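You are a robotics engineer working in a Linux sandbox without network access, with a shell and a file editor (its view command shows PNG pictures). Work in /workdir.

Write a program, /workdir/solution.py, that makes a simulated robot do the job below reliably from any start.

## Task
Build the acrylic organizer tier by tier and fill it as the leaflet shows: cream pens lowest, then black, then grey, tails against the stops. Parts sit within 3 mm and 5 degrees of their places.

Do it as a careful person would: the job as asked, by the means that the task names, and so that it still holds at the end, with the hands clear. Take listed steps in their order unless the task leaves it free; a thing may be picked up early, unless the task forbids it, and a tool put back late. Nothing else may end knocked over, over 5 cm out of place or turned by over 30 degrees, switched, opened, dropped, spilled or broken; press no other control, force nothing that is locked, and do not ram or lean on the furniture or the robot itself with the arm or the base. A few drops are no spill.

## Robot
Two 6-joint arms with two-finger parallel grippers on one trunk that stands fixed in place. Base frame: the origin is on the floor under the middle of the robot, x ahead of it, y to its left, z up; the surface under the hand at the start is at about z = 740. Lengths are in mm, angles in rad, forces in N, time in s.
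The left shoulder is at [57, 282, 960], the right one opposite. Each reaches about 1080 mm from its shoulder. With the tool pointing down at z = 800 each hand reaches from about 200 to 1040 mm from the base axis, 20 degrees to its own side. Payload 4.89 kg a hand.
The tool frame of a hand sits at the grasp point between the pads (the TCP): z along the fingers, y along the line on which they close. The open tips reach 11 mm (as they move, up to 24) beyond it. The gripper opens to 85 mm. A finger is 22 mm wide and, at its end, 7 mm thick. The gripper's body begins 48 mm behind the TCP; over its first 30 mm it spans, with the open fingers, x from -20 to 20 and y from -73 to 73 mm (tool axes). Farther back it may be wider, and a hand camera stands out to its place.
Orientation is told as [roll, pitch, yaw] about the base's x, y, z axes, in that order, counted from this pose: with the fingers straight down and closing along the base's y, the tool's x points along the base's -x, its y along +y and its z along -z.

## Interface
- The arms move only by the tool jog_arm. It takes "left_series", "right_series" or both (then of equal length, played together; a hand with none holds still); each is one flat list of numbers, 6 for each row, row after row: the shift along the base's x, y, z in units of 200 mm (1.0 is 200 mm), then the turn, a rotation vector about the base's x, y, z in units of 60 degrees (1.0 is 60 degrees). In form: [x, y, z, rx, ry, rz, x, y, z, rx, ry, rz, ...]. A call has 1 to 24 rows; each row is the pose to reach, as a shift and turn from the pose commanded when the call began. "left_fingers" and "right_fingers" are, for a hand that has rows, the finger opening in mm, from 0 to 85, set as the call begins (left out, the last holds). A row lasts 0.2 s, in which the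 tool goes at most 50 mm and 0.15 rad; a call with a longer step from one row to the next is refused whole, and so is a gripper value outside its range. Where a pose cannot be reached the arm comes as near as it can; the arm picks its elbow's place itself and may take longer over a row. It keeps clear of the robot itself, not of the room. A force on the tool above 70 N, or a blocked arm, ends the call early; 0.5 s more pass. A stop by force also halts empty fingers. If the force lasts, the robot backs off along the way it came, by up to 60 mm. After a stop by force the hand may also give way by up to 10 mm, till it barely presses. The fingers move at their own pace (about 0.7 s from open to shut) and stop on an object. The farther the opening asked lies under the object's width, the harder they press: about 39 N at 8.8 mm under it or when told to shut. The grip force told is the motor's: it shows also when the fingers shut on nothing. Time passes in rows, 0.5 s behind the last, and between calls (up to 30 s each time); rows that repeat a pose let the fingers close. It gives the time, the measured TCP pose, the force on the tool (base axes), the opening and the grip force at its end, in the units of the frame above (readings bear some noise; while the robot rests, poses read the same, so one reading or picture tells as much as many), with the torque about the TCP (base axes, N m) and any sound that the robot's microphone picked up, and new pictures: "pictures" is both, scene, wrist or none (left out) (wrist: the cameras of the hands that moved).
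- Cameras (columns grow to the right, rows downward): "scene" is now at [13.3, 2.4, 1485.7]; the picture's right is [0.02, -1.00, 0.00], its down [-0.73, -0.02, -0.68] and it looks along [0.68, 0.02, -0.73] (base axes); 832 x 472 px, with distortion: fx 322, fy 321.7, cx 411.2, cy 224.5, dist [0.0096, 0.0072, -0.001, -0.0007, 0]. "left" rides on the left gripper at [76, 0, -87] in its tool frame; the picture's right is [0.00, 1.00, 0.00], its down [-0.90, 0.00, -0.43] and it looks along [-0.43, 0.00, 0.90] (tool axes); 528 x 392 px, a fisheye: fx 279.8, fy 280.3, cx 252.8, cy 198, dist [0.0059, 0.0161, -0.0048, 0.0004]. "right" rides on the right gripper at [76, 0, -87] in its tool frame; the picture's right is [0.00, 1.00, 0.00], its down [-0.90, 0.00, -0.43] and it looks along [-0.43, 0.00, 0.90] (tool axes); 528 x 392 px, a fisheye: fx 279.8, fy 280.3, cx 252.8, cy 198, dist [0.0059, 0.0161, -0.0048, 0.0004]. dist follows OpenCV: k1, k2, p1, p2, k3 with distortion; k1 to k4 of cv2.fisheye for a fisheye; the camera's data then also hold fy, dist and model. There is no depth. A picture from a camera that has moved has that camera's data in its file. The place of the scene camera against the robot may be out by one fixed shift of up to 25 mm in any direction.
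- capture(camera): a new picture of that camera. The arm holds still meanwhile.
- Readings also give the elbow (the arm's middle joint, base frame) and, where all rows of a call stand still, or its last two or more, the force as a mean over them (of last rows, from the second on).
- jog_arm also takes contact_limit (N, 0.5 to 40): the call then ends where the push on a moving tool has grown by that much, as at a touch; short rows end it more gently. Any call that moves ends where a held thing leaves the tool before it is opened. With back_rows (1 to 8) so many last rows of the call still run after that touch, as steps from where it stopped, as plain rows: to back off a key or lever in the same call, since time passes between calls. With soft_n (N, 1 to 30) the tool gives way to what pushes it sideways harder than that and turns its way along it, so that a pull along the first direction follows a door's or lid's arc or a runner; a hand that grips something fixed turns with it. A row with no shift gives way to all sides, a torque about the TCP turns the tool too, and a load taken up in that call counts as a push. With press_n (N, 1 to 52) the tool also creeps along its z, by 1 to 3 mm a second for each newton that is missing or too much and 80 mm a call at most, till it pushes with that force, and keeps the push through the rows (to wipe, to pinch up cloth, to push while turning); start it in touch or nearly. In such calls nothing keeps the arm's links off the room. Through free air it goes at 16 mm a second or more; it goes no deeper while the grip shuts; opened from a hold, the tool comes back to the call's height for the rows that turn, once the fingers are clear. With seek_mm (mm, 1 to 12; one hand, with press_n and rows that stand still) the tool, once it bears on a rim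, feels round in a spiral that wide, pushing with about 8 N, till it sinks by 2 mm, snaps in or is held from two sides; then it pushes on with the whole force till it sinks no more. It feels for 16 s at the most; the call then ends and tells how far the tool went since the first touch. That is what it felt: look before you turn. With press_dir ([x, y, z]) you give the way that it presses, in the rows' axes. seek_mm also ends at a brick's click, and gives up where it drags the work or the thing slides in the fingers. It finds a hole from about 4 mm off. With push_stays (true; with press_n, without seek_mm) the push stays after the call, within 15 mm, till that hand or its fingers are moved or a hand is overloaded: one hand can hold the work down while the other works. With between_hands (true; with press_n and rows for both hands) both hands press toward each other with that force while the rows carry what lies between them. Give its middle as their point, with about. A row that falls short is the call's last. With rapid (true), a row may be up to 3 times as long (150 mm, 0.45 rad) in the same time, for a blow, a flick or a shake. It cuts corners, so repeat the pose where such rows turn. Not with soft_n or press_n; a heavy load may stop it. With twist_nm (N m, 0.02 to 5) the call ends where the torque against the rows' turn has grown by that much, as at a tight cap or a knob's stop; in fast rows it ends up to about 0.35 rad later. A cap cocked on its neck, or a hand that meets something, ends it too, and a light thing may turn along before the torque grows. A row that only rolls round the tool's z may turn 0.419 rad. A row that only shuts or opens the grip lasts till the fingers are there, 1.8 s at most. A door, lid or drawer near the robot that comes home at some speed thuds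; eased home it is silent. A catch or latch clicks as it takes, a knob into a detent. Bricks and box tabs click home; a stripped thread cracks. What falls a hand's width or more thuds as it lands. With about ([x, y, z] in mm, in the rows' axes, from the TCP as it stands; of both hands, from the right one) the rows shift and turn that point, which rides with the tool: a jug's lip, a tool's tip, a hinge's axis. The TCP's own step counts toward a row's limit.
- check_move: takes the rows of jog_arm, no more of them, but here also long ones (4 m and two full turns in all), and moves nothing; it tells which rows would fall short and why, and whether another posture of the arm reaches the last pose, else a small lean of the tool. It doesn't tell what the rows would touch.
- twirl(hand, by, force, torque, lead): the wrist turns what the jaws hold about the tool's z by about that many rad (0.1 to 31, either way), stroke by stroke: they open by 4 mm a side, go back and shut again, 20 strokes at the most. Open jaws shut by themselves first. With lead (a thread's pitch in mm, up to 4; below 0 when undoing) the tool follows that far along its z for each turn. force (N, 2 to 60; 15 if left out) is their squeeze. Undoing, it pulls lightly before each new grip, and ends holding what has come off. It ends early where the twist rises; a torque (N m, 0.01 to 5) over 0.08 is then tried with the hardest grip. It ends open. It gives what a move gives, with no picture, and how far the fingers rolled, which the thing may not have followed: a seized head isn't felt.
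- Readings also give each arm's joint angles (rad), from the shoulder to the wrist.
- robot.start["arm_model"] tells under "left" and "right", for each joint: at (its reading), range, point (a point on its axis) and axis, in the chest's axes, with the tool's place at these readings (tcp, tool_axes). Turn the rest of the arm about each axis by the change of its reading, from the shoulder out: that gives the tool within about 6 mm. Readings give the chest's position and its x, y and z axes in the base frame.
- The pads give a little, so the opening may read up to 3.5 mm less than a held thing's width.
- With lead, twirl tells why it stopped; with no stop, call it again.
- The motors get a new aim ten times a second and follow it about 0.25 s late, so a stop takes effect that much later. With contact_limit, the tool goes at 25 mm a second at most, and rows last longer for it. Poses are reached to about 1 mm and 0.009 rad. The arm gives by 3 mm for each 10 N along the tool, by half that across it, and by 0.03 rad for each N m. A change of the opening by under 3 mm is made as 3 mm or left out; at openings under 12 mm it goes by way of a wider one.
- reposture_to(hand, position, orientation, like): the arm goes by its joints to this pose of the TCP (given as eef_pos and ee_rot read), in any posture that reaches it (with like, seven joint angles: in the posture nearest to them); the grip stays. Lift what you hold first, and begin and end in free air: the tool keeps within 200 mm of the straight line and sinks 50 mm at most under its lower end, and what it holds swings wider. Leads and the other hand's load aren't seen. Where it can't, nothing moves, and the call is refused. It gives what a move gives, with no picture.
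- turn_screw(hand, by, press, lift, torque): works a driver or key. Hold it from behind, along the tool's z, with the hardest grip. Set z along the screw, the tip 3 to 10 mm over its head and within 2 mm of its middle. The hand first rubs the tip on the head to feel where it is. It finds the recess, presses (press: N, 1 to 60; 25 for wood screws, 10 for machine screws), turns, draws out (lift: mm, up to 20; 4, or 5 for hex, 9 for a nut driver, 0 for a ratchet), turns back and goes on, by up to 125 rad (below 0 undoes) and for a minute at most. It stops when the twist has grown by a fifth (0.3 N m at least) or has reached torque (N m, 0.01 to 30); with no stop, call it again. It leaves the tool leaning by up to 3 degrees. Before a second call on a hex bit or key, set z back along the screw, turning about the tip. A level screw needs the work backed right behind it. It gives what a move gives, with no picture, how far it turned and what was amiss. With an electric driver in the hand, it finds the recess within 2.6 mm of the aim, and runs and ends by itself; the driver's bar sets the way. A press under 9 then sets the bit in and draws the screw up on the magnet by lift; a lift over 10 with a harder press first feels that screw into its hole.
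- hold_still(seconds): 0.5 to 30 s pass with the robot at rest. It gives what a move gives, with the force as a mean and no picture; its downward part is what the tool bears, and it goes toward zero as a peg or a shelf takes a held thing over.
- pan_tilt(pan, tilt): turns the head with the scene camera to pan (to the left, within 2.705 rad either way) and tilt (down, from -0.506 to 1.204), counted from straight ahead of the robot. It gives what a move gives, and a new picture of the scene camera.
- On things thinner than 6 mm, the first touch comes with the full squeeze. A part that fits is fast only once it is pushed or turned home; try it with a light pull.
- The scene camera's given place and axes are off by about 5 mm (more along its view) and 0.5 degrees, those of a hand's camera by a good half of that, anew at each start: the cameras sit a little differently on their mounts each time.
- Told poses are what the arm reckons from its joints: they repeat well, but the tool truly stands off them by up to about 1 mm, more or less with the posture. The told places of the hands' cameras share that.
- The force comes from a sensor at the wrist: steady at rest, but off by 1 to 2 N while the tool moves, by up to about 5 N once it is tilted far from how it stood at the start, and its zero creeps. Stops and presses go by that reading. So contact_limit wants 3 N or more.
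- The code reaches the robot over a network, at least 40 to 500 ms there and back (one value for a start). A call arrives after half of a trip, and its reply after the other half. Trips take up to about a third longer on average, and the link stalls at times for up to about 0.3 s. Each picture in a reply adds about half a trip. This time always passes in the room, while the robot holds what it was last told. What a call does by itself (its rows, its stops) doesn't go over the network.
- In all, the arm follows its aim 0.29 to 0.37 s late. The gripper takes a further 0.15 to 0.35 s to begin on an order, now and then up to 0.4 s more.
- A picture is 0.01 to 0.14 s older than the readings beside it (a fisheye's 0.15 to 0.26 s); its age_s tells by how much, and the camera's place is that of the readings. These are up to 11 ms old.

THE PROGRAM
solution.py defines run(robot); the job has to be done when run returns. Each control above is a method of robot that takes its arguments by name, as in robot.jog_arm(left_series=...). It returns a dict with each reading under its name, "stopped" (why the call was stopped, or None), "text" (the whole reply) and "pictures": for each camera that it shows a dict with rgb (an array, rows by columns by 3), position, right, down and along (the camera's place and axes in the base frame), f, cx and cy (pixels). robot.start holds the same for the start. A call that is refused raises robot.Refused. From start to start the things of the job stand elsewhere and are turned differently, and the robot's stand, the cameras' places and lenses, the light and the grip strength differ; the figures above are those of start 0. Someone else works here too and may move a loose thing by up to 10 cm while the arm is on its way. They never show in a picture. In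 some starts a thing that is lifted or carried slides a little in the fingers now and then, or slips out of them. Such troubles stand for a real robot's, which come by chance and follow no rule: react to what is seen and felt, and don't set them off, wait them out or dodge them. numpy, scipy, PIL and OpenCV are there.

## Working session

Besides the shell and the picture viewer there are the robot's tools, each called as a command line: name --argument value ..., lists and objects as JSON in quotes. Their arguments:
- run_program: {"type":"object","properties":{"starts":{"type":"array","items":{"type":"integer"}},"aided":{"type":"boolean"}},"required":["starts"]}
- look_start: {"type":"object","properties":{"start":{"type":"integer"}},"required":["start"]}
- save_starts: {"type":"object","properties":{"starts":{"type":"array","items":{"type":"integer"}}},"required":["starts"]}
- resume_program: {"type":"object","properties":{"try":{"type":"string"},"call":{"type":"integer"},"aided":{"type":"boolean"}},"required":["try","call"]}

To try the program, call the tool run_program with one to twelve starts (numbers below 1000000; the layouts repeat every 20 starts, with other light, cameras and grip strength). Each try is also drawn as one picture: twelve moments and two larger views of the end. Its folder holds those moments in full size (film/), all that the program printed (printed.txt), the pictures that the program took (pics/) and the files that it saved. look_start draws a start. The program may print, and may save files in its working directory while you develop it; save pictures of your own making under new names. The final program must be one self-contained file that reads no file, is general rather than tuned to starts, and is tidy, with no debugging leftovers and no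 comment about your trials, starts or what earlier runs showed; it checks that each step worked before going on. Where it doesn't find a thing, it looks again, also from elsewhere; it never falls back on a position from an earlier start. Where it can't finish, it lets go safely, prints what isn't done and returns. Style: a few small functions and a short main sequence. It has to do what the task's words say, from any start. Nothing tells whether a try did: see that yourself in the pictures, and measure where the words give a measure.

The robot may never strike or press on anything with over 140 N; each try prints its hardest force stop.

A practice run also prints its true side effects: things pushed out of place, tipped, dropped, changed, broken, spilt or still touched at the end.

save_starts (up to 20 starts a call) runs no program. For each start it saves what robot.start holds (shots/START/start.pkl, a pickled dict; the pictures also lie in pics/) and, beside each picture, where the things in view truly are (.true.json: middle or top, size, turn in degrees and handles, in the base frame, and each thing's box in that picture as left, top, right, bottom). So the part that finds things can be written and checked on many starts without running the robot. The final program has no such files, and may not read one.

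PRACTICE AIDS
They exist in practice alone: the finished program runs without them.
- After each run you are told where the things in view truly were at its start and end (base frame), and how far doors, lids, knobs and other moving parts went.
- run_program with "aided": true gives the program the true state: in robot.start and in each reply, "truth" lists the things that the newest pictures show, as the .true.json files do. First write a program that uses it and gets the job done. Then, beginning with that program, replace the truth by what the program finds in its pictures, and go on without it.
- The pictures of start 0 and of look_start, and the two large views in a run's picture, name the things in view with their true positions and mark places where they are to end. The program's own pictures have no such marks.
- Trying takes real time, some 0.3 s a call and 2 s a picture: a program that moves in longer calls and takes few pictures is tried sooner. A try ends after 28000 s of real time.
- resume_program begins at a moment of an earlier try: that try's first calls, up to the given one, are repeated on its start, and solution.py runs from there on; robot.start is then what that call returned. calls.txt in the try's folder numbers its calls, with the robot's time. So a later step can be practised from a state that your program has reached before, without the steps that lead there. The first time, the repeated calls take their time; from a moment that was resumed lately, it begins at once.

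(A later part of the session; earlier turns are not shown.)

run_program --starts '[5004,5005,5006,5007,5008,5009,5010,5011,5012,5013,5014,5015]'

```text
start 5004: the program ran to its end; ended at 1077 s after 565 calls; force stops 0; side effects: none; picture: runs/023_start5004/film.png
truly, at the start (base frame, mm): organizer base middle [463.0, -33.0, 760.0], turned -34.0 degrees; sign pen middle [405.0, -325.0, 756.0], turned 89.0 degrees; sign pen middle [562.0, -243.0, 756.0], turned -91.0 degrees; sign pen middle [561.0, -383.0, 756.0], turned 89.0 degrees; sign pen middle [406.0, -269.0, 756.0], turned 89.0 degrees; acrylic riser middle [427.0, 217.0, 769.0], turned -90.0 degrees; acrylic riser middle [563.0, 217.0, 769.0], turned -90.0 degrees; acrylic pen rest middle [427.0, 325.0, 757.0], turned -90.0 degrees; technical pen middle [406.0, -241.0, 756.0], turned 89.0 degrees; technical pen middle [562.0, -299.0, 756.0], turned 89.0 degrees; technical pen middle [405.0, -353.0, 756.0], turned -91.0 degrees; technical pen middle [561.0, -355.0, 756.0], turned 89.0 degrees; acrylic riser middle [427.0, 181.0, 769.0], turned -90.0 degrees; acrylic riser middle [563.0, 181.0, 769.0], turned -90.0 degrees; acrylic pen rest middle [563.0, 325.0, 757.0], turned -90.0 degrees; calligraphy pen middle [406.0, -297.0, 756.0], turned 89.0 degrees
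truly, at the end (base frame, mm): organizer base middle [463.0, -33.0, 760.0], turned -34.0 degrees; sign pen middle [462.0, -56.0, 777.0], turned 147.0 degrees; sign pen middle [440.0, -42.0, 777.0], turned 146.0 degrees; sign pen middle [484.0, -71.0, 777.0], turned 146.0 degrees; sign pen middle [419.0, -28.0, 777.0], turned 146.0 degrees; acrylic riser middle [521.0, -71.0, 783.0], turned 146.0 degrees; acrylic riser middle [520.0, -71.0, 825.0], turned 147.0 degrees; acrylic pen rest middle [462.0, -32.0, 809.0], turned -34.0 degrees; technical pen middle [419.0, -28.0, 818.0], turned 143.0 degrees; technical pen middle [441.0, -41.0, 818.0], turned 145.0 degrees; technical pen middle [461.0, -57.0, 819.0], turned 148.0 degrees; technical pen middle [484.0, -70.0, 818.0], turned 145.0 degrees; acrylic riser middle [404.0, 6.0, 783.0], turned 146.0 degrees; acrylic riser middle [403.0, 6.0, 825.0], turned 146.0 degrees; acrylic pen rest middle [462.0, -33.0, 851.0], turned -33.0 degrees; calligraphy pen middle [419.0, -28.0, 860.0], turned 144.0 degrees

start 5005: the program ran to its end; ended at 1174 s after 578 calls; force stops 0; side effects: none; picture: runs/023_start5005/film.png
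truly, at the start (base frame, mm): organizer base middle [666.0, 118.0, 760.0], turned -5.0 degrees; sign pen middle [511.0, -175.0, 756.0], turned 89.0 degrees; sign pen middle [669.0, -94.0, 756.0], turned -91.0 degrees; sign pen middle [666.0, -234.0, 756.0], turned 89.0 degrees; sign pen middle [512.0, -119.0, 756.0], turned 89.0 degrees; acrylic riser middle [542.0, 360.0, 769.0], turned -87.0 degrees; acrylic riser middle [678.0, 367.0, 769.0], turned -87.0 degrees; acrylic pen rest middle [537.0, 467.0, 757.0], turned -87.0 degrees; technical pen middle [513.0, -91.0, 756.0], turned 89.0 degrees; technical pen middle [668.0, -150.0, 756.0], turned 89.0 degrees; technical pen middle [510.0, -203.0, 756.0], turned -91.0 degrees; technical pen middle [666.0, -206.0, 756.0], turned 89.0 degrees; acrylic riser middle [544.0, 324.0, 769.0], turned -87.0 degrees; acrylic riser middle [680.0, 331.0, 769.0], turned -87.0 degrees; acrylic pen rest middle [673.0, 474.0, 757.0], turned -87.0 degrees; calligraphy pen middle [512.0, -147.0, 756.0], turned 89.0 degrees
truly, at the end (base frame, mm): organizer base middle [665.0, 118.0, 760.0], turned -5.0 degrees; sign pen middle [676.0, 98.0, 776.0], turned 178.0 degrees; sign pen middle [624.0, 100.0, 777.0], turned 176.0 degrees; sign pen middle [703.0, 96.0, 776.0], turned 175.0 degrees; sign pen middle [650.0, 100.0, 776.0], turned 178.0 degrees; acrylic riser middle [595.0, 124.0, 825.0], turned 176.0 degrees; acrylic riser middle [734.0, 114.0, 825.0], turned 176.0 degrees; acrylic pen rest middle [664.0, 119.0, 851.0], turned -4.0 degrees; technical pen middle [624.0, 103.0, 818.0], turned 174.0 degrees; technical pen middle [650.0, 101.0, 818.0], turned 175.0 degrees; technical pen middle [702.0, 96.0, 818.0], turned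 175.0 degrees; technical pen middle [676.0, 99.0, 818.0], turned -179.0 degrees; acrylic riser middle [595.0, 124.0, 783.0], turned 175.0 degrees; acrylic riser middle [734.0, 113.0, 783.0], turned 176.0 degrees; acrylic pen rest middle [664.0, 119.0, 809.0], turned -5.0 degrees; calligraphy pen middle [649.0, 100.0, 860.0], turned 177.0 degrees

start 5006: the program ran to its end; ended at 1252 s after 622 calls; force stops 0; side effects: none; picture: runs/023_start5006/film.png
truly, at the start (base frame, mm): organizer base middle [568.0, 161.0, 760.0], turned -90.0 degrees; sign pen middle [498.0, -148.0, 756.0], turned 90.0 degrees; sign pen middle [654.0, -63.0, 756.0], turned -90.0 degrees; sign pen middle [655.0, -203.0, 756.0], turned 90.0 degrees; sign pen middle [498.0, -92.0, 756.0], turned 90.0 degrees; acrylic riser middle [527.0, 367.0, 769.0], turned -90.0 degrees; acrylic riser middle [663.0, 367.0, 769.0], turned -90.0 degrees; acrylic pen rest middle [527.0, 475.0, 757.0], turned -90.0 degrees; technical pen middle [498.0, -64.0, 756.0], turned 90.0 degrees; technical pen middle [654.0, -119.0, 756.0], turned 90.0 degrees; technical pen middle [499.0, -176.0, 756.0], turned -90.0 degrees; technical pen middle [655.0, -175.0, 756.0], turned 90.0 degrees; acrylic riser middle [527.0, 331.0, 769.0], turned -90.0 degrees; acrylic riser middle [663.0, 331.0, 769.0], turned -90.0 degrees; acrylic pen rest middle [663.0, 475.0, 757.0], turned -90.0 degrees; calligraphy pen middle [498.0, -120.0, 756.0], turned 90.0 degrees
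truly, at the end (base frame, mm): organizer base middle [568.0, 161.0, 760.0], turned -90.0 degrees; sign pen middle [549.0, 148.0, 776.0], turned 90.0 degrees; sign pen middle [548.0, 200.0, 776.0], turned 91.0 degrees; sign pen middle [548.0, 121.0, 776.0], turned 90.0 degrees; sign pen middle [549.0, 174.0, 776.0], turned 90.0 degrees; acrylic riser middle [568.0, 231.0, 825.0], turned -90.0 degrees; acrylic riser middle [567.0, 92.0, 825.0], turned -90.0 degrees; acrylic pen rest middle [567.0, 162.0, 851.0], turned -90.0 degrees; technical pen middle [548.0, 201.0, 818.0], turned 89.0 degrees; technical pen middle [549.0, 175.0, 818.0], turned 91.0 degrees; technical pen middle [548.0, 122.0, 818.0], turned 90.0 degrees; technical pen middle [549.0, 149.0, 818.0], turned 93.0 degrees; acrylic riser middle [568.0, 231.0, 783.0], turned -90.0 degrees; acrylic riser middle [568.0, 91.0, 783.0], turned 90.0 degrees; acrylic pen rest middle [568.0, 162.0, 809.0], turned -90.0 degrees; calligraphy pen middle [549.0, 201.0, 860.0], turned 89.0 degrees

start 5007: the program ran to its end; ended at 1235 s after 594 calls; force stops 0; side effects: none; picture: runs/023_start5007/film.png
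truly, at the start (base frame, mm): organizer base middle [640.0, -13.0, 760.0], turned -105.0 degrees; sign pen middle [514.0, -310.0, 756.0], turned 88.0 degrees; sign pen middle [673.0, -231.0, 756.0], turned -92.0 degrees; sign pen middle [668.0, -371.0, 756.0], turned 88.0 degrees; sign pen middle [516.0, -254.0, 756.0], turned 88.0 degrees; acrylic riser middle [517.0, 208.0, 769.0], turned -87.0 degrees; acrylic riser middle [653.0, 215.0, 769.0], turned -87.0 degrees; acrylic pen rest middle [511.0, 315.0, 757.0], turned -87.0 degrees; technical pen middle [517.0, -226.0, 756.0], turned 88.0 degrees; technical pen middle [671.0, -287.0, 756.0], turned 88.0 degrees; technical pen middle [513.0, -338.0, 756.0], turned -92.0 degrees; technical pen middle [669.0, -343.0, 756.0], turned 88.0 degrees; acrylic riser middle [519.0, 172.0, 769.0], turned -87.0 degrees; acrylic riser middle [655.0, 180.0, 769.0], turned -87.0 degrees; acrylic pen rest middle [647.0, 323.0, 757.0], turned -87.0 degrees; calligraphy pen middle [515.0, -282.0, 756.0], turned 88.0 degrees
truly, at the end (base frame, mm): organizer base middle [640.0, -12.0, 760.0], turned -105.0 degrees; sign pen middle [625.0, 6.0, 776.0], turned 77.0 degrees; sign pen middle [632.0, 30.0, 776.0], turned 78.0 degrees; sign pen middle [612.0, -45.0, 776.0], turned 75.0 degrees; sign pen middle [619.0, -20.0, 776.0], turned 77.0 degrees; acrylic riser middle [623.0, -79.0, 825.0], turned -105.0 degrees; acrylic riser middle [659.0, 56.0, 825.0], turned -105.0 degrees; acrylic pen rest middle [641.0, -11.0, 851.0], turned -105.0 degrees; technical pen middle [633.0, 31.0, 818.0], turned 74.0 degrees; technical pen middle [626.0, 5.0, 818.0], turned 75.0 degrees; technical pen middle [613.0, -44.0, 818.0], turned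 77.0 degrees; technical pen middle [619.0, -19.0, 818.0], turned 77.0 degrees; acrylic riser middle [623.0, -80.0, 783.0], turned -105.0 degrees; acrylic riser middle [659.0, 56.0, 783.0], turned -105.0 degrees; acrylic pen rest middle [641.0, -12.0, 809.0], turned -105.0 degrees; calligraphy pen middle [633.0, 31.0, 860.0], turned 71.0 degrees

start 5008: the program ran to its end; ended at 1399 s after 593 calls; force stops 0; side effects: none; picture: runs/023_start5008/film.png
truly, at the start (base frame, mm): organizer base middle [566.0, -19.0, 760.0], turned -175.0 degrees; sign pen middle [512.0, -312.0, 756.0], turned 89.0 degrees; sign pen middle [670.0, -232.0, 756.0], turned -91.0 degrees; sign pen middle [667.0, -371.0, 756.0], turned 89.0 degrees; sign pen middle [513.0, -256.0, 756.0], turned 89.0 degrees; acrylic riser middle [531.0, 218.0, 769.0], turned -91.0 degrees; acrylic riser middle [667.0, 216.0, 769.0], turned -91.0 degrees; acrylic pen rest middle [533.0, 326.0, 757.0], turned -91.0 degrees; technical pen middle [514.0, -228.0, 756.0], turned 89.0 degrees; technical pen middle [669.0, -288.0, 756.0], turned 89.0 degrees; technical pen middle [512.0, -340.0, 756.0], turned -91.0 degrees; technical pen middle [668.0, -343.0, 756.0], turned 89.0 degrees; acrylic riser middle [531.0, 182.0, 769.0], turned -91.0 degrees; acrylic riser middle [667.0, 180.0, 769.0], turned -91.0 degrees; acrylic pen rest middle [669.0, 324.0, 757.0], turned -91.0 degrees; calligraphy pen middle [513.0, -284.0, 756.0], turned 89.0 degrees
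truly, at the end (base frame, mm): organizer base middle [567.0, -19.0, 760.0], turned -175.0 degrees; sign pen middle [553.0, -1.0, 776.0], turned 8.0 degrees; sign pen middle [579.0, 3.0, 777.0], turned 7.0 degrees; sign pen middle [527.0, -2.0, 777.0], turned 5.0 degrees; sign pen middle [604.0, 4.0, 776.0], turned 4.0 degrees; acrylic riser middle [638.0, -13.0, 825.0], turned 5.0 degrees; acrylic riser middle [498.0, -25.0, 825.0], turned 5.0 degrees; acrylic pen rest middle [568.0, -19.0, 851.0], turned -175.0 degrees; technical pen middle [606.0, 3.0, 818.0], turned 4.0 degrees; technical pen middle [580.0, 0.0, 818.0], turned 6.0 degrees; technical pen middle [554.0, -1.0, 818.0], turned 6.0 degrees; technical pen middle [528.0, -4.0, 818.0], turned 3.0 degrees; acrylic riser middle [638.0, -13.0, 783.0], turned 5.0 degrees; acrylic riser middle [498.0, -25.0, 783.0], turned 5.0 degrees; acrylic pen rest middle [568.0, -19.0, 809.0], turned -175.0 degrees; calligraphy pen middle [605.0, 3.0, 860.0], turned 4.0 degrees

start 5009: the program ran to its end; ended at 1250 s after 588 calls; force stops 0; side effects: none; picture: runs/023_start5009/film.png
truly, at the start (base frame, mm): organizer base middle [562.0, 151.0, 760.0], turned -105.0 degrees; sign pen middle [409.0, -196.0, 756.0], turned 97.0 degrees; sign pen middle [554.0, -94.0, 756.0], turned -83.0 degrees; sign pen middle [571.0, -233.0, 756.0], turned 97.0 degrees; sign pen middle [403.0, -140.0, 756.0], turned 97.0 degrees; acrylic riser middle [427.0, 367.0, 769.0], turned -90.0 degrees; acrylic riser middle [563.0, 367.0, 769.0], turned -90.0 degrees; acrylic pen rest middle [427.0, 475.0, 757.0], turned -90.0 degrees; technical pen middle [399.0, -112.0, 756.0], turned 97.0 degrees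; technical pen middle [561.0, -150.0, 756.0], turned 97.0 degrees; technical pen middle [413.0, -224.0, 756.0], turned -83.0 degrees; technical pen middle [568.0, -205.0, 756.0], turned 97.0 degrees; acrylic riser middle [427.0, 331.0, 769.0], turned -90.0 degrees; acrylic riser middle [563.0, 331.0, 769.0], turned -90.0 degrees; acrylic pen rest middle [563.0, 475.0, 757.0], turned -90.0 degrees; calligraphy pen middle [406.0, -168.0, 756.0], turned 97.0 degrees
truly, at the end (base frame, mm): organizer base middle [563.0, 153.0, 760.0], turned -105.0 degrees; sign pen middle [548.0, 171.0, 776.0], turned 74.0 degrees; sign pen middle [541.0, 146.0, 776.0], turned 74.0 degrees; sign pen middle [535.0, 121.0, 776.0], turned 74.0 degrees; sign pen middle [554.0, 196.0, 776.0], turned 76.0 degrees; acrylic riser middle [543.0, 86.0, 825.0], turned -106.0 degrees; acrylic riser middle [544.0, 86.0, 783.0], turned -105.0 degrees; acrylic pen rest middle [562.0, 154.0, 851.0], turned -106.0 degrees; technical pen middle [555.0, 197.0, 818.0], turned 78.0 degrees; technical pen middle [548.0, 172.0, 818.0], turned 77.0 degrees; technical pen middle [534.0, 122.0, 818.0], turned 74.0 degrees; technical pen middle [541.0, 146.0, 818.0], turned 76.0 degrees; acrylic riser middle [581.0, 221.0, 825.0], turned -106.0 degrees; acrylic riser middle [581.0, 221.0, 783.0], turned -105.0 degrees; acrylic pen rest middle [563.0, 154.0, 809.0], turned -105.0 degrees; calligraphy pen middle [541.0, 147.0, 860.0], turned 77.0 degrees

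start 5010: the program ran to its end; ended at 1071 s after 552 calls; force stops 0; side effects: none; picture: runs/023_start5010/film.png
truly, at the start (base frame, mm): organizer base middle [479.0, 64.0, 760.0], turned 7.0 degrees; sign pen middle [470.0, -282.0, 756.0], turned 92.0 degrees; sign pen middle [623.0, -193.0, 756.0], turned -88.0 degrees; sign pen middle [627.0, -333.0, 756.0], turned 92.0 degrees; sign pen middle [468.0, -226.0, 756.0], turned 92.0 degrees; acrylic riser middle [464.0, 281.0, 769.0], turned -97.0 degrees; acrylic riser middle [599.0, 264.0, 769.0], turned -97.0 degrees; acrylic pen rest middle [477.0, 389.0, 757.0], turned -97.0 degrees; technical pen middle [467.0, -198.0, 756.0], turned 92.0 degrees; technical pen middle [624.0, -249.0, 756.0], turned 92.0 degrees; technical pen middle [471.0, -310.0, 756.0], turned -88.0 degrees; technical pen middle [626.0, -305.0, 756.0], turned 92.0 degrees; acrylic riser middle [459.0, 246.0, 769.0], turned -97.0 degrees; acrylic riser middle [594.0, 229.0, 769.0], turned -97.0 degrees; acrylic pen rest middle [612.0, 371.0, 757.0], turned -97.0 degrees; calligraphy pen middle [469.0, -254.0, 756.0], turned 92.0 degrees
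truly, at the end (base frame, mm): organizer base middle [478.0, 64.0, 760.0], turned 7.0 degrees; sign pen middle [493.0, 47.0, 776.0], turned -173.0 degrees; sign pen middle [467.0, 41.0, 777.0], turned -172.0 degrees; sign pen middle [519.0, 50.0, 776.0], turned -173.0 degrees; sign pen middle [441.0, 40.0, 776.0], turned -172.0 degrees; acrylic riser middle [547.0, 74.0, 825.0], turned -172.0 degrees; acrylic riser middle [408.0, 54.0, 825.0], turned -172.0 degrees; acrylic pen rest middle [477.0, 63.0, 851.0], turned 8.0 degrees; technical pen middle [442.0, 41.0, 818.0], turned -174.0 degrees; technical pen middle [467.0, 43.0, 818.0], turned -170.0 degrees; technical pen middle [493.0, 46.0, 818.0], turned -171.0 degrees; technical pen middle [518.0, 50.0, 818.0], turned -172.0 degrees; acrylic riser middle [408.0, 54.0, 783.0], turned -172.0 degrees; acrylic riser middle [547.0, 73.0, 783.0], turned -172.0 degrees; acrylic pen rest middle [477.0, 64.0, 809.0], turned 8.0 degrees; calligraphy pen middle [441.0, 39.0, 860.0], turned -174.0 degrees

start 5011: the program ran to its end; ended at 1150 s after 570 calls; force stops 0; side effects: none; picture: runs/023_start5011/film.png
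truly, at the start (base frame, mm): organizer base middle [571.0, 57.0, 760.0], turned 119.0 degrees; sign pen middle [470.0, -189.0, 756.0], turned 89.0 degrees; sign pen middle [627.0, -108.0, 756.0], turned -91.0 degrees; sign pen middle [625.0, -248.0, 756.0], turned 89.0 degrees; sign pen middle [470.0, -133.0, 756.0], turned 89.0 degrees; acrylic riser middle [473.0, 320.0, 769.0], turned -93.0 degrees; acrylic riser middle [609.0, 314.0, 769.0], turned -93.0 degrees; acrylic pen rest middle [478.0, 428.0, 757.0], turned -93.0 degrees; technical pen middle [471.0, -105.0, 756.0], turned 89.0 degrees; technical pen middle [626.0, -164.0, 756.0], turned 89.0 degrees; technical pen middle [469.0, -217.0, 756.0], turned -91.0 degrees; technical pen middle [625.0, -220.0, 756.0], turned 89.0 degrees; acrylic riser middle [472.0, 284.0, 769.0], turned -93.0 degrees; acrylic riser middle [607.0, 278.0, 769.0], turned -93.0 degrees; acrylic pen rest middle [614.0, 422.0, 757.0], turned -93.0 degrees; calligraphy pen middle [470.0, -161.0, 756.0], turned 89.0 degrees
truly, at the end (base frame, mm): organizer base middle [571.0, 57.0, 760.0], turned 119.0 degrees; sign pen middle [582.0, 77.0, 776.0], turned -60.0 degrees; sign pen middle [595.0, 55.0, 777.0], turned -59.0 degrees; sign pen middle [570.0, 101.0, 777.0], turned -61.0 degrees; sign pen middle [608.0, 32.0, 776.0], turned -60.0 degrees; acrylic riser middle [537.0, 117.0, 825.0], turned -61.0 degrees; acrylic riser middle [537.0, 117.0, 783.0], turned -61.0 degrees; acrylic pen rest middle [572.0, 56.0, 851.0], turned 119.0 degrees; technical pen middle [607.0, 31.0, 818.0], turned -61.0 degrees; technical pen middle [594.0, 53.0, 818.0], turned -62.0 degrees; technical pen middle [570.0, 99.0, 819.0], turned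 -60.0 degrees; technical pen middle [583.0, 77.0, 819.0], turned -62.0 degrees; acrylic riser middle [606.0, -5.0, 825.0], turned -61.0 degrees; acrylic riser middle [605.0, -4.0, 783.0], turned -61.0 degrees; acrylic pen rest middle [571.0, 56.0, 809.0], turned 119.0 degrees; calligraphy pen middle [607.0, 31.0, 860.0], turned -61.0 degrees

start 5012: the program ran to its end; ended at 1208 s after 560 calls; force stops 0; side effects: none; picture: runs/023_start5012/film.png
truly, at the start (base frame, mm): organizer base middle [539.0, 38.0, 760.0], turned 19.0 degrees; sign pen middle [472.0, -195.0, 756.0], turned 90.0 degrees; sign pen middle [628.0, -112.0, 756.0], turned -90.0 degrees; sign pen middle [627.0, -252.0, 756.0], turned 90.0 degrees; sign pen middle [472.0, -139.0, 756.0], turned 90.0 degrees; acrylic riser middle [449.0, 309.0, 769.0], turned -96.0 degrees; acrylic riser middle [585.0, 295.0, 769.0], turned -96.0 degrees; acrylic pen rest middle [461.0, 417.0, 757.0], turned -96.0 degrees; technical pen middle [472.0, -111.0, 756.0], turned 90.0 degrees; technical pen middle [628.0, -168.0, 756.0], turned 90.0 degrees; technical pen middle [472.0, -223.0, 756.0], turned -90.0 degrees; technical pen middle [628.0, -224.0, 756.0], turned 90.0 degrees; acrylic riser middle [446.0, 273.0, 769.0], turned -96.0 degrees; acrylic riser middle [581.0, 259.0, 769.0], turned -96.0 degrees; acrylic pen rest middle [596.0, 402.0, 757.0], turned -96.0 degrees; calligraphy pen middle [472.0, -167.0, 756.0], turned 90.0 degrees
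truly, at the end (base frame, mm): organizer base middle [538.0, 37.0, 760.0], turned 18.0 degrees; sign pen middle [556.0, 22.0, 776.0], turned -161.0 degrees; sign pen middle [532.0, 14.0, 777.0], turned -160.0 degrees; sign pen middle [581.0, 32.0, 776.0], turned -162.0 degrees; sign pen middle [507.0, 7.0, 776.0], turned -159.0 degrees; acrylic riser middle [471.0, 15.0, 825.0], turned -162.0 degrees; acrylic riser middle [605.0, 59.0, 783.0], turned -162.0 degrees; acrylic pen rest middle [538.0, 36.0, 851.0], turned 18.0 degrees; technical pen middle [506.0, 7.0, 818.0], turned -159.0 degrees; technical pen middle [532.0, 14.0, 818.0], turned -162.0 degrees; technical pen middle [555.0, 23.0, 818.0], turned -158.0 degrees; technical pen middle [581.0, 30.0, 818.0], turned -163.0 degrees; acrylic riser middle [605.0, 58.0, 825.0], turned -162.0 degrees; acrylic riser middle [471.0, 16.0, 783.0], turned -162.0 degrees; acrylic pen rest middle [538.0, 37.0, 809.0], turned 18.0 degrees; calligraphy pen middle [507.0, 6.0, 860.0], turned -163.0 degrees

start 5013: the program ran to its end; ended at 1413 s after 599 calls; force stops 0; side effects: none; picture: runs/023_start5013/film.png
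truly, at the start (base frame, mm): organizer base middle [541.0, 113.0, 760.0], turned 88.0 degrees; sign pen middle [502.0, -144.0, 756.0], turned 89.0 degrees; sign pen middle [659.0, -62.0, 756.0], turned -91.0 degrees; sign pen middle [657.0, -202.0, 756.0], turned 89.0 degrees; sign pen middle [502.0, -88.0, 756.0], turned 89.0 degrees; acrylic riser middle [531.0, 357.0, 769.0], turned -87.0 degrees; acrylic riser middle [666.0, 364.0, 769.0], turned -87.0 degrees; acrylic pen rest middle [524.0, 464.0, 757.0], turned -87.0 degrees; technical pen middle [503.0, -60.0, 756.0], turned 89.0 degrees; technical pen middle [658.0, -118.0, 756.0], turned 89.0 degrees; technical pen middle [501.0, -172.0, 756.0], turned -91.0 degrees; technical pen middle [657.0, -174.0, 756.0], turned 89.0 degrees; acrylic riser middle [533.0, 321.0, 769.0], turned -87.0 degrees; acrylic riser middle [668.0, 329.0, 769.0], turned -87.0 degrees; acrylic pen rest middle [660.0, 472.0, 757.0], turned -87.0 degrees; calligraphy pen middle [502.0, -116.0, 756.0], turned 89.0 degrees
truly, at the end (base frame, mm): organizer base middle [541.0, 112.0, 760.0], turned 88.0 degrees; sign pen middle [561.0, 124.0, 776.0], turned -89.0 degrees; sign pen middle [560.0, 98.0, 776.0], turned -89.0 degrees; sign pen middle [559.0, 72.0, 776.0], turned -90.0 degrees; acrylic riser middle [539.0, 41.0, 825.0], turned -92.0 degrees; acrylic riser middle [542.0, 181.0, 825.0], turned -91.0 degrees; acrylic pen rest middle [541.0, 111.0, 809.0], turned 88.0 degrees; technical pen middle [558.0, 71.0, 818.0], turned -86.0 degrees; technical pen middle [560.0, 97.0, 818.0], turned -90.0 degrees; technical pen middle [561.0, 123.0, 818.0], turned -91.0 degrees; technical pen middle [562.0, 149.0, 818.0],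 turned -91.0 degrees; acrylic riser middle [539.0, 41.0, 783.0], turned -92.0 degrees; acrylic riser middle [543.0, 181.0, 783.0], turned -92.0 degrees; acrylic pen rest middle [541.0, 111.0, 851.0], turned 88.0 degrees; calligraphy pen middle [559.0, 72.0, 860.0], turned -90.0 degrees; calligraphy pen middle [562.0, 149.0, 861.0], turned -92.0 degrees

start 5014: the program ran to its end; ended at 1126 s after 611 calls; force stops 0; side effects: none; picture: runs/023_start5014/film.png
truly, at the start (base frame, mm): organizer base middle [525.0, -22.0, 760.0], turned -166.0 degrees; sign pen middle [464.0, -270.0, 756.0], turned 91.0 degrees; sign pen middle [618.0, -184.0, 756.0], turned -89.0 degrees; sign pen middle [620.0, -324.0, 756.0], turned 91.0 degrees; sign pen middle [463.0, -214.0, 756.0], turned 91.0 degrees; acrylic riser middle [476.0, 271.0, 769.0], turned -93.0 degrees; acrylic riser middle [612.0, 265.0, 769.0], turned -93.0 degrees; acrylic pen rest middle [481.0, 379.0, 757.0], turned -93.0 degrees; technical pen middle [462.0, -186.0, 756.0], turned 91.0 degrees; technical pen middle [619.0, -240.0, 756.0], turned 91.0 degrees; technical pen middle [464.0, -298.0, 756.0], turned -89.0 degrees; technical pen middle [620.0, -296.0, 756.0], turned 91.0 degrees; acrylic riser middle [474.0, 235.0, 769.0], turned -93.0 degrees; acrylic riser middle [610.0, 229.0, 769.0], turned -93.0 degrees; acrylic pen rest middle [616.0, 373.0, 757.0], turned -93.0 degrees; calligraphy pen middle [463.0, -242.0, 756.0], turned 91.0 degrees
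truly, at the end (base frame, mm): organizer base middle [526.0, -22.0, 760.0], turned -167.0 degrees; sign pen middle [509.0, -6.0, 776.0], turned 13.0 degrees; sign pen middle [534.0, 0.0, 776.0], turned 12.0 degrees; sign pen middle [483.0, -12.0, 776.0], turned 13.0 degrees; sign pen middle [559.0, 6.0, 776.0], turned 13.0 degrees; acrylic riser middle [458.0, -38.0, 825.0], turned 14.0 degrees; acrylic riser middle [458.0, -38.0, 783.0], turned 14.0 degrees; acrylic pen rest middle [526.0, -22.0, 809.0], turned -167.0 degrees; technical pen middle [559.0, 6.0, 818.0], turned 14.0 degrees; technical pen middle [535.0, -1.0, 818.0], turned 13.0 degrees; technical pen middle [510.0, -6.0, 818.0], turned 15.0 degrees; technical pen middle [484.0, -12.0, 818.0], turned 14.0 degrees; acrylic riser middle [594.0, -6.0, 825.0], turned 13.0 degrees; acrylic riser middle [594.0, -6.0, 783.0], turned 13.0 degrees; acrylic pen rest middle [527.0, -22.0, 851.0], turned -167.0 degrees; calligraphy pen middle [560.0, 5.0, 860.0], turned 13.0 degrees

start 5015: the program ran to its end; ended at 1128 s after 570 calls; force stops 0; side effects: none; picture: runs/023_start5015/film.png
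truly, at the start (base frame, mm): organizer base middle [620.0, -52.0, 760.0], turned 175.0 degrees; sign pen middle [472.0, -303.0, 756.0], turned 90.0 degrees; sign pen middle [628.0, -218.0, 756.0], turned -90.0 degrees; sign pen middle [629.0, -358.0, 756.0], turned 90.0 degrees; sign pen middle [472.0, -247.0, 756.0], turned 90.0 degrees; acrylic riser middle [467.0, 220.0, 769.0], turned -93.0 degrees; acrylic riser middle [603.0, 213.0, 769.0], turned -93.0 degrees; acrylic pen rest middle [472.0, 328.0, 757.0], turned -93.0 degrees; technical pen middle [472.0, -219.0, 756.0], turned 90.0 degrees; technical pen middle [628.0, -274.0, 756.0], turned 90.0 degrees; technical pen middle [472.0, -331.0, 756.0], turned -90.0 degrees; technical pen middle [628.0, -330.0, 756.0], turned 90.0 degrees; acrylic riser middle [465.0, 184.0, 769.0], turned -93.0 degrees; acrylic riser middle [601.0, 177.0, 769.0], turned -93.0 degrees; acrylic pen rest middle [608.0, 321.0, 757.0], turned -93.0 degrees; calligraphy pen middle [472.0, -275.0, 756.0], turned 90.0 degrees
truly, at the end (base frame, mm): organizer base middle [623.0, -52.0, 760.0], turned 175.0 degrees; sign pen middle [612.0, -32.0, 776.0], turned -5.0 degrees; sign pen middle [664.0, -35.0, 777.0], turned -3.0 degrees; sign pen middle [586.0, -30.0, 776.0], turned -6.0 degrees; sign pen middle [638.0, -34.0, 776.0], turned -4.0 degrees; acrylic riser middle [554.0, -47.0, 825.0], turned -5.0 degrees; acrylic riser middle [554.0, -47.0, 783.0], turned -5.0 degrees; acrylic pen rest middle [624.0, -53.0, 809.0], turned 175.0 degrees; technical pen middle [664.0, -38.0, 818.0], turned -3.0 degrees; technical pen middle [639.0, -35.0, 818.0], turned -4.0 degrees; technical pen middle [586.0, -30.0, 818.0], turned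 -6.0 degrees; technical pen middle [612.0, -33.0, 818.0], turned -7.0 degrees; acrylic riser middle [694.0, -59.0, 825.0], turned -5.0 degrees; acrylic riser middle [693.0, -59.0, 783.0], turned -5.0 degrees; acrylic pen rest middle [624.0, -53.0, 851.0], turned 175.0 degrees; calligraphy pen middle [639.0, -36.0, 860.0], turned -6.0 degrees
```

```bash
cd /workdir && ls runs | tail -15 && ls runs/023_* | head -40 && cat mont.py
```

```text
020_start3017
021_start3012
022_start3012
023_start5004
023_start5005
023_start5006
023_start5007
023_start5008
023_start5009
023_start5010
023_start5011
023_start5012
023_start5013
023_start5014
023_start5015
runs/023_start5004:
calls.txt
film
film.png
pics
printed.txt
solution.py

runs/023_start5005:
calls.txt
film
film.png
pics
printed.txt
solution.py

runs/023_start5006:
calls.txt
film
film.png
pics
printed.txt
solution.py

runs/023_start5007:
calls.txt
film
film.png
pics
printed.txt
solution.py

runs/023_start5008:
calls.txt
film
film.png
pics
printed.txt
solution.py

import sys,cv2,numpy as np
def mont(files,cols=3,sc=1.2,out='v/a.png',rot=False):
    ims=[]
    for f in files:
        im=cv2.imread(f) if isinstance(f,str) else f
        if rot: im=im[::-1,::-1].copy()
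        im=cv2.resize(im,None,fx=sc,fy=sc,interpolation=cv2.INTER_CUBIC)
        if isinstance(f,str): cv2.putText(im,f.split('/')[-1][:-4],(3,14),0,0.5,(0,255,255),1)
        ims.append(im)
    H=max(i.shape[0] for i in ims); W=max(i.shape[1] for i in ims)
    ims=[np.pad(i,((0,H-i.shape[0]),(0,W-i.shape[1]),(0,0))) for i in ims]
    while len(ims)%cols: ims.append(ims[0]*0)
    cv2.imwrite(out,np.vstack([np.hstack(ims[i:i+cols]) for i in range(0,len(ims),cols)]))
if __name__=='__main__':
    mont(sys.argv[5:],int(sys.argv[2]),float(sys.argv[3]),sys.argv[1],int(sys.argv[4]))
```

```bash
cd /workdir && for d in runs/023_*; do echo "== $d"; cat $d/printed.txt | tail -5; wc -l $d/calls.txt; ls $d/pics | wc -l; done
```

```text
== runs/023_start5004
565 runs/023_start5004/calls.txt
336
== runs/023_start5005
578 runs/023_start5005/calls.txt
346
== runs/023_start5006
622 runs/023_start5006/calls.txt
360
== runs/023_start5007
594 runs/023_start5007/calls.txt
348
== runs/023_start5008
593 runs/023_start5008/calls.txt
348
== runs/023_start5009
588 runs/023_start5009/calls.txt
344
== runs/023_start5010
552 runs/023_start5010/calls.txt
330
== runs/023_start5011
570 runs/023_start5011/calls.txt
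338
== runs/023_start5012
560 runs/023_start5012/calls.txt
330
== runs/023_start5013
599 runs/023_start5013/calls.txt
342
== runs/023_start5014
611 runs/023_start5014/calls.txt
360
== runs/023_start5015
570 runs/023_start5015/calls.txt
338
```

```bash
cd /workdir && ls runs/023_start5013/film; ls runs/023_start5013/pics | tail -12; tail -12 runs/023_start5013/calls.txt | cut -c1-250; cmp solution.py runs/023_start5013/solution.py && echo same
```

```text
00_0s.png
01_76s.png
02_131s.png
03_190s.png
04_249s.png
05_356s.png
06_441s.png
07_607s.png
08_750s.png
09_1034s.png
10_1210s.png
11_1413s.png
627_left.json
627_left.png
630_left.json
630_left.png
634_left.json
634_left.png
639_left.json
639_left.png
646_left.json
646_left.png
648_left.json
648_left.png
588 1389.3 s capture
589 1391.0 s jog_arm
590 1395.4 s jog_arm
591 1397.7 s jog_arm
592 1400.0 s jog_arm
593 1401.3 s jog_arm
594 1403.6 s jog_arm
595 1404.0 s capture
596 1406.3 s jog_arm
597 1406.8 s capture
598 1409.3 s jog_arm
599 1412.6 s jog_arm
same
```

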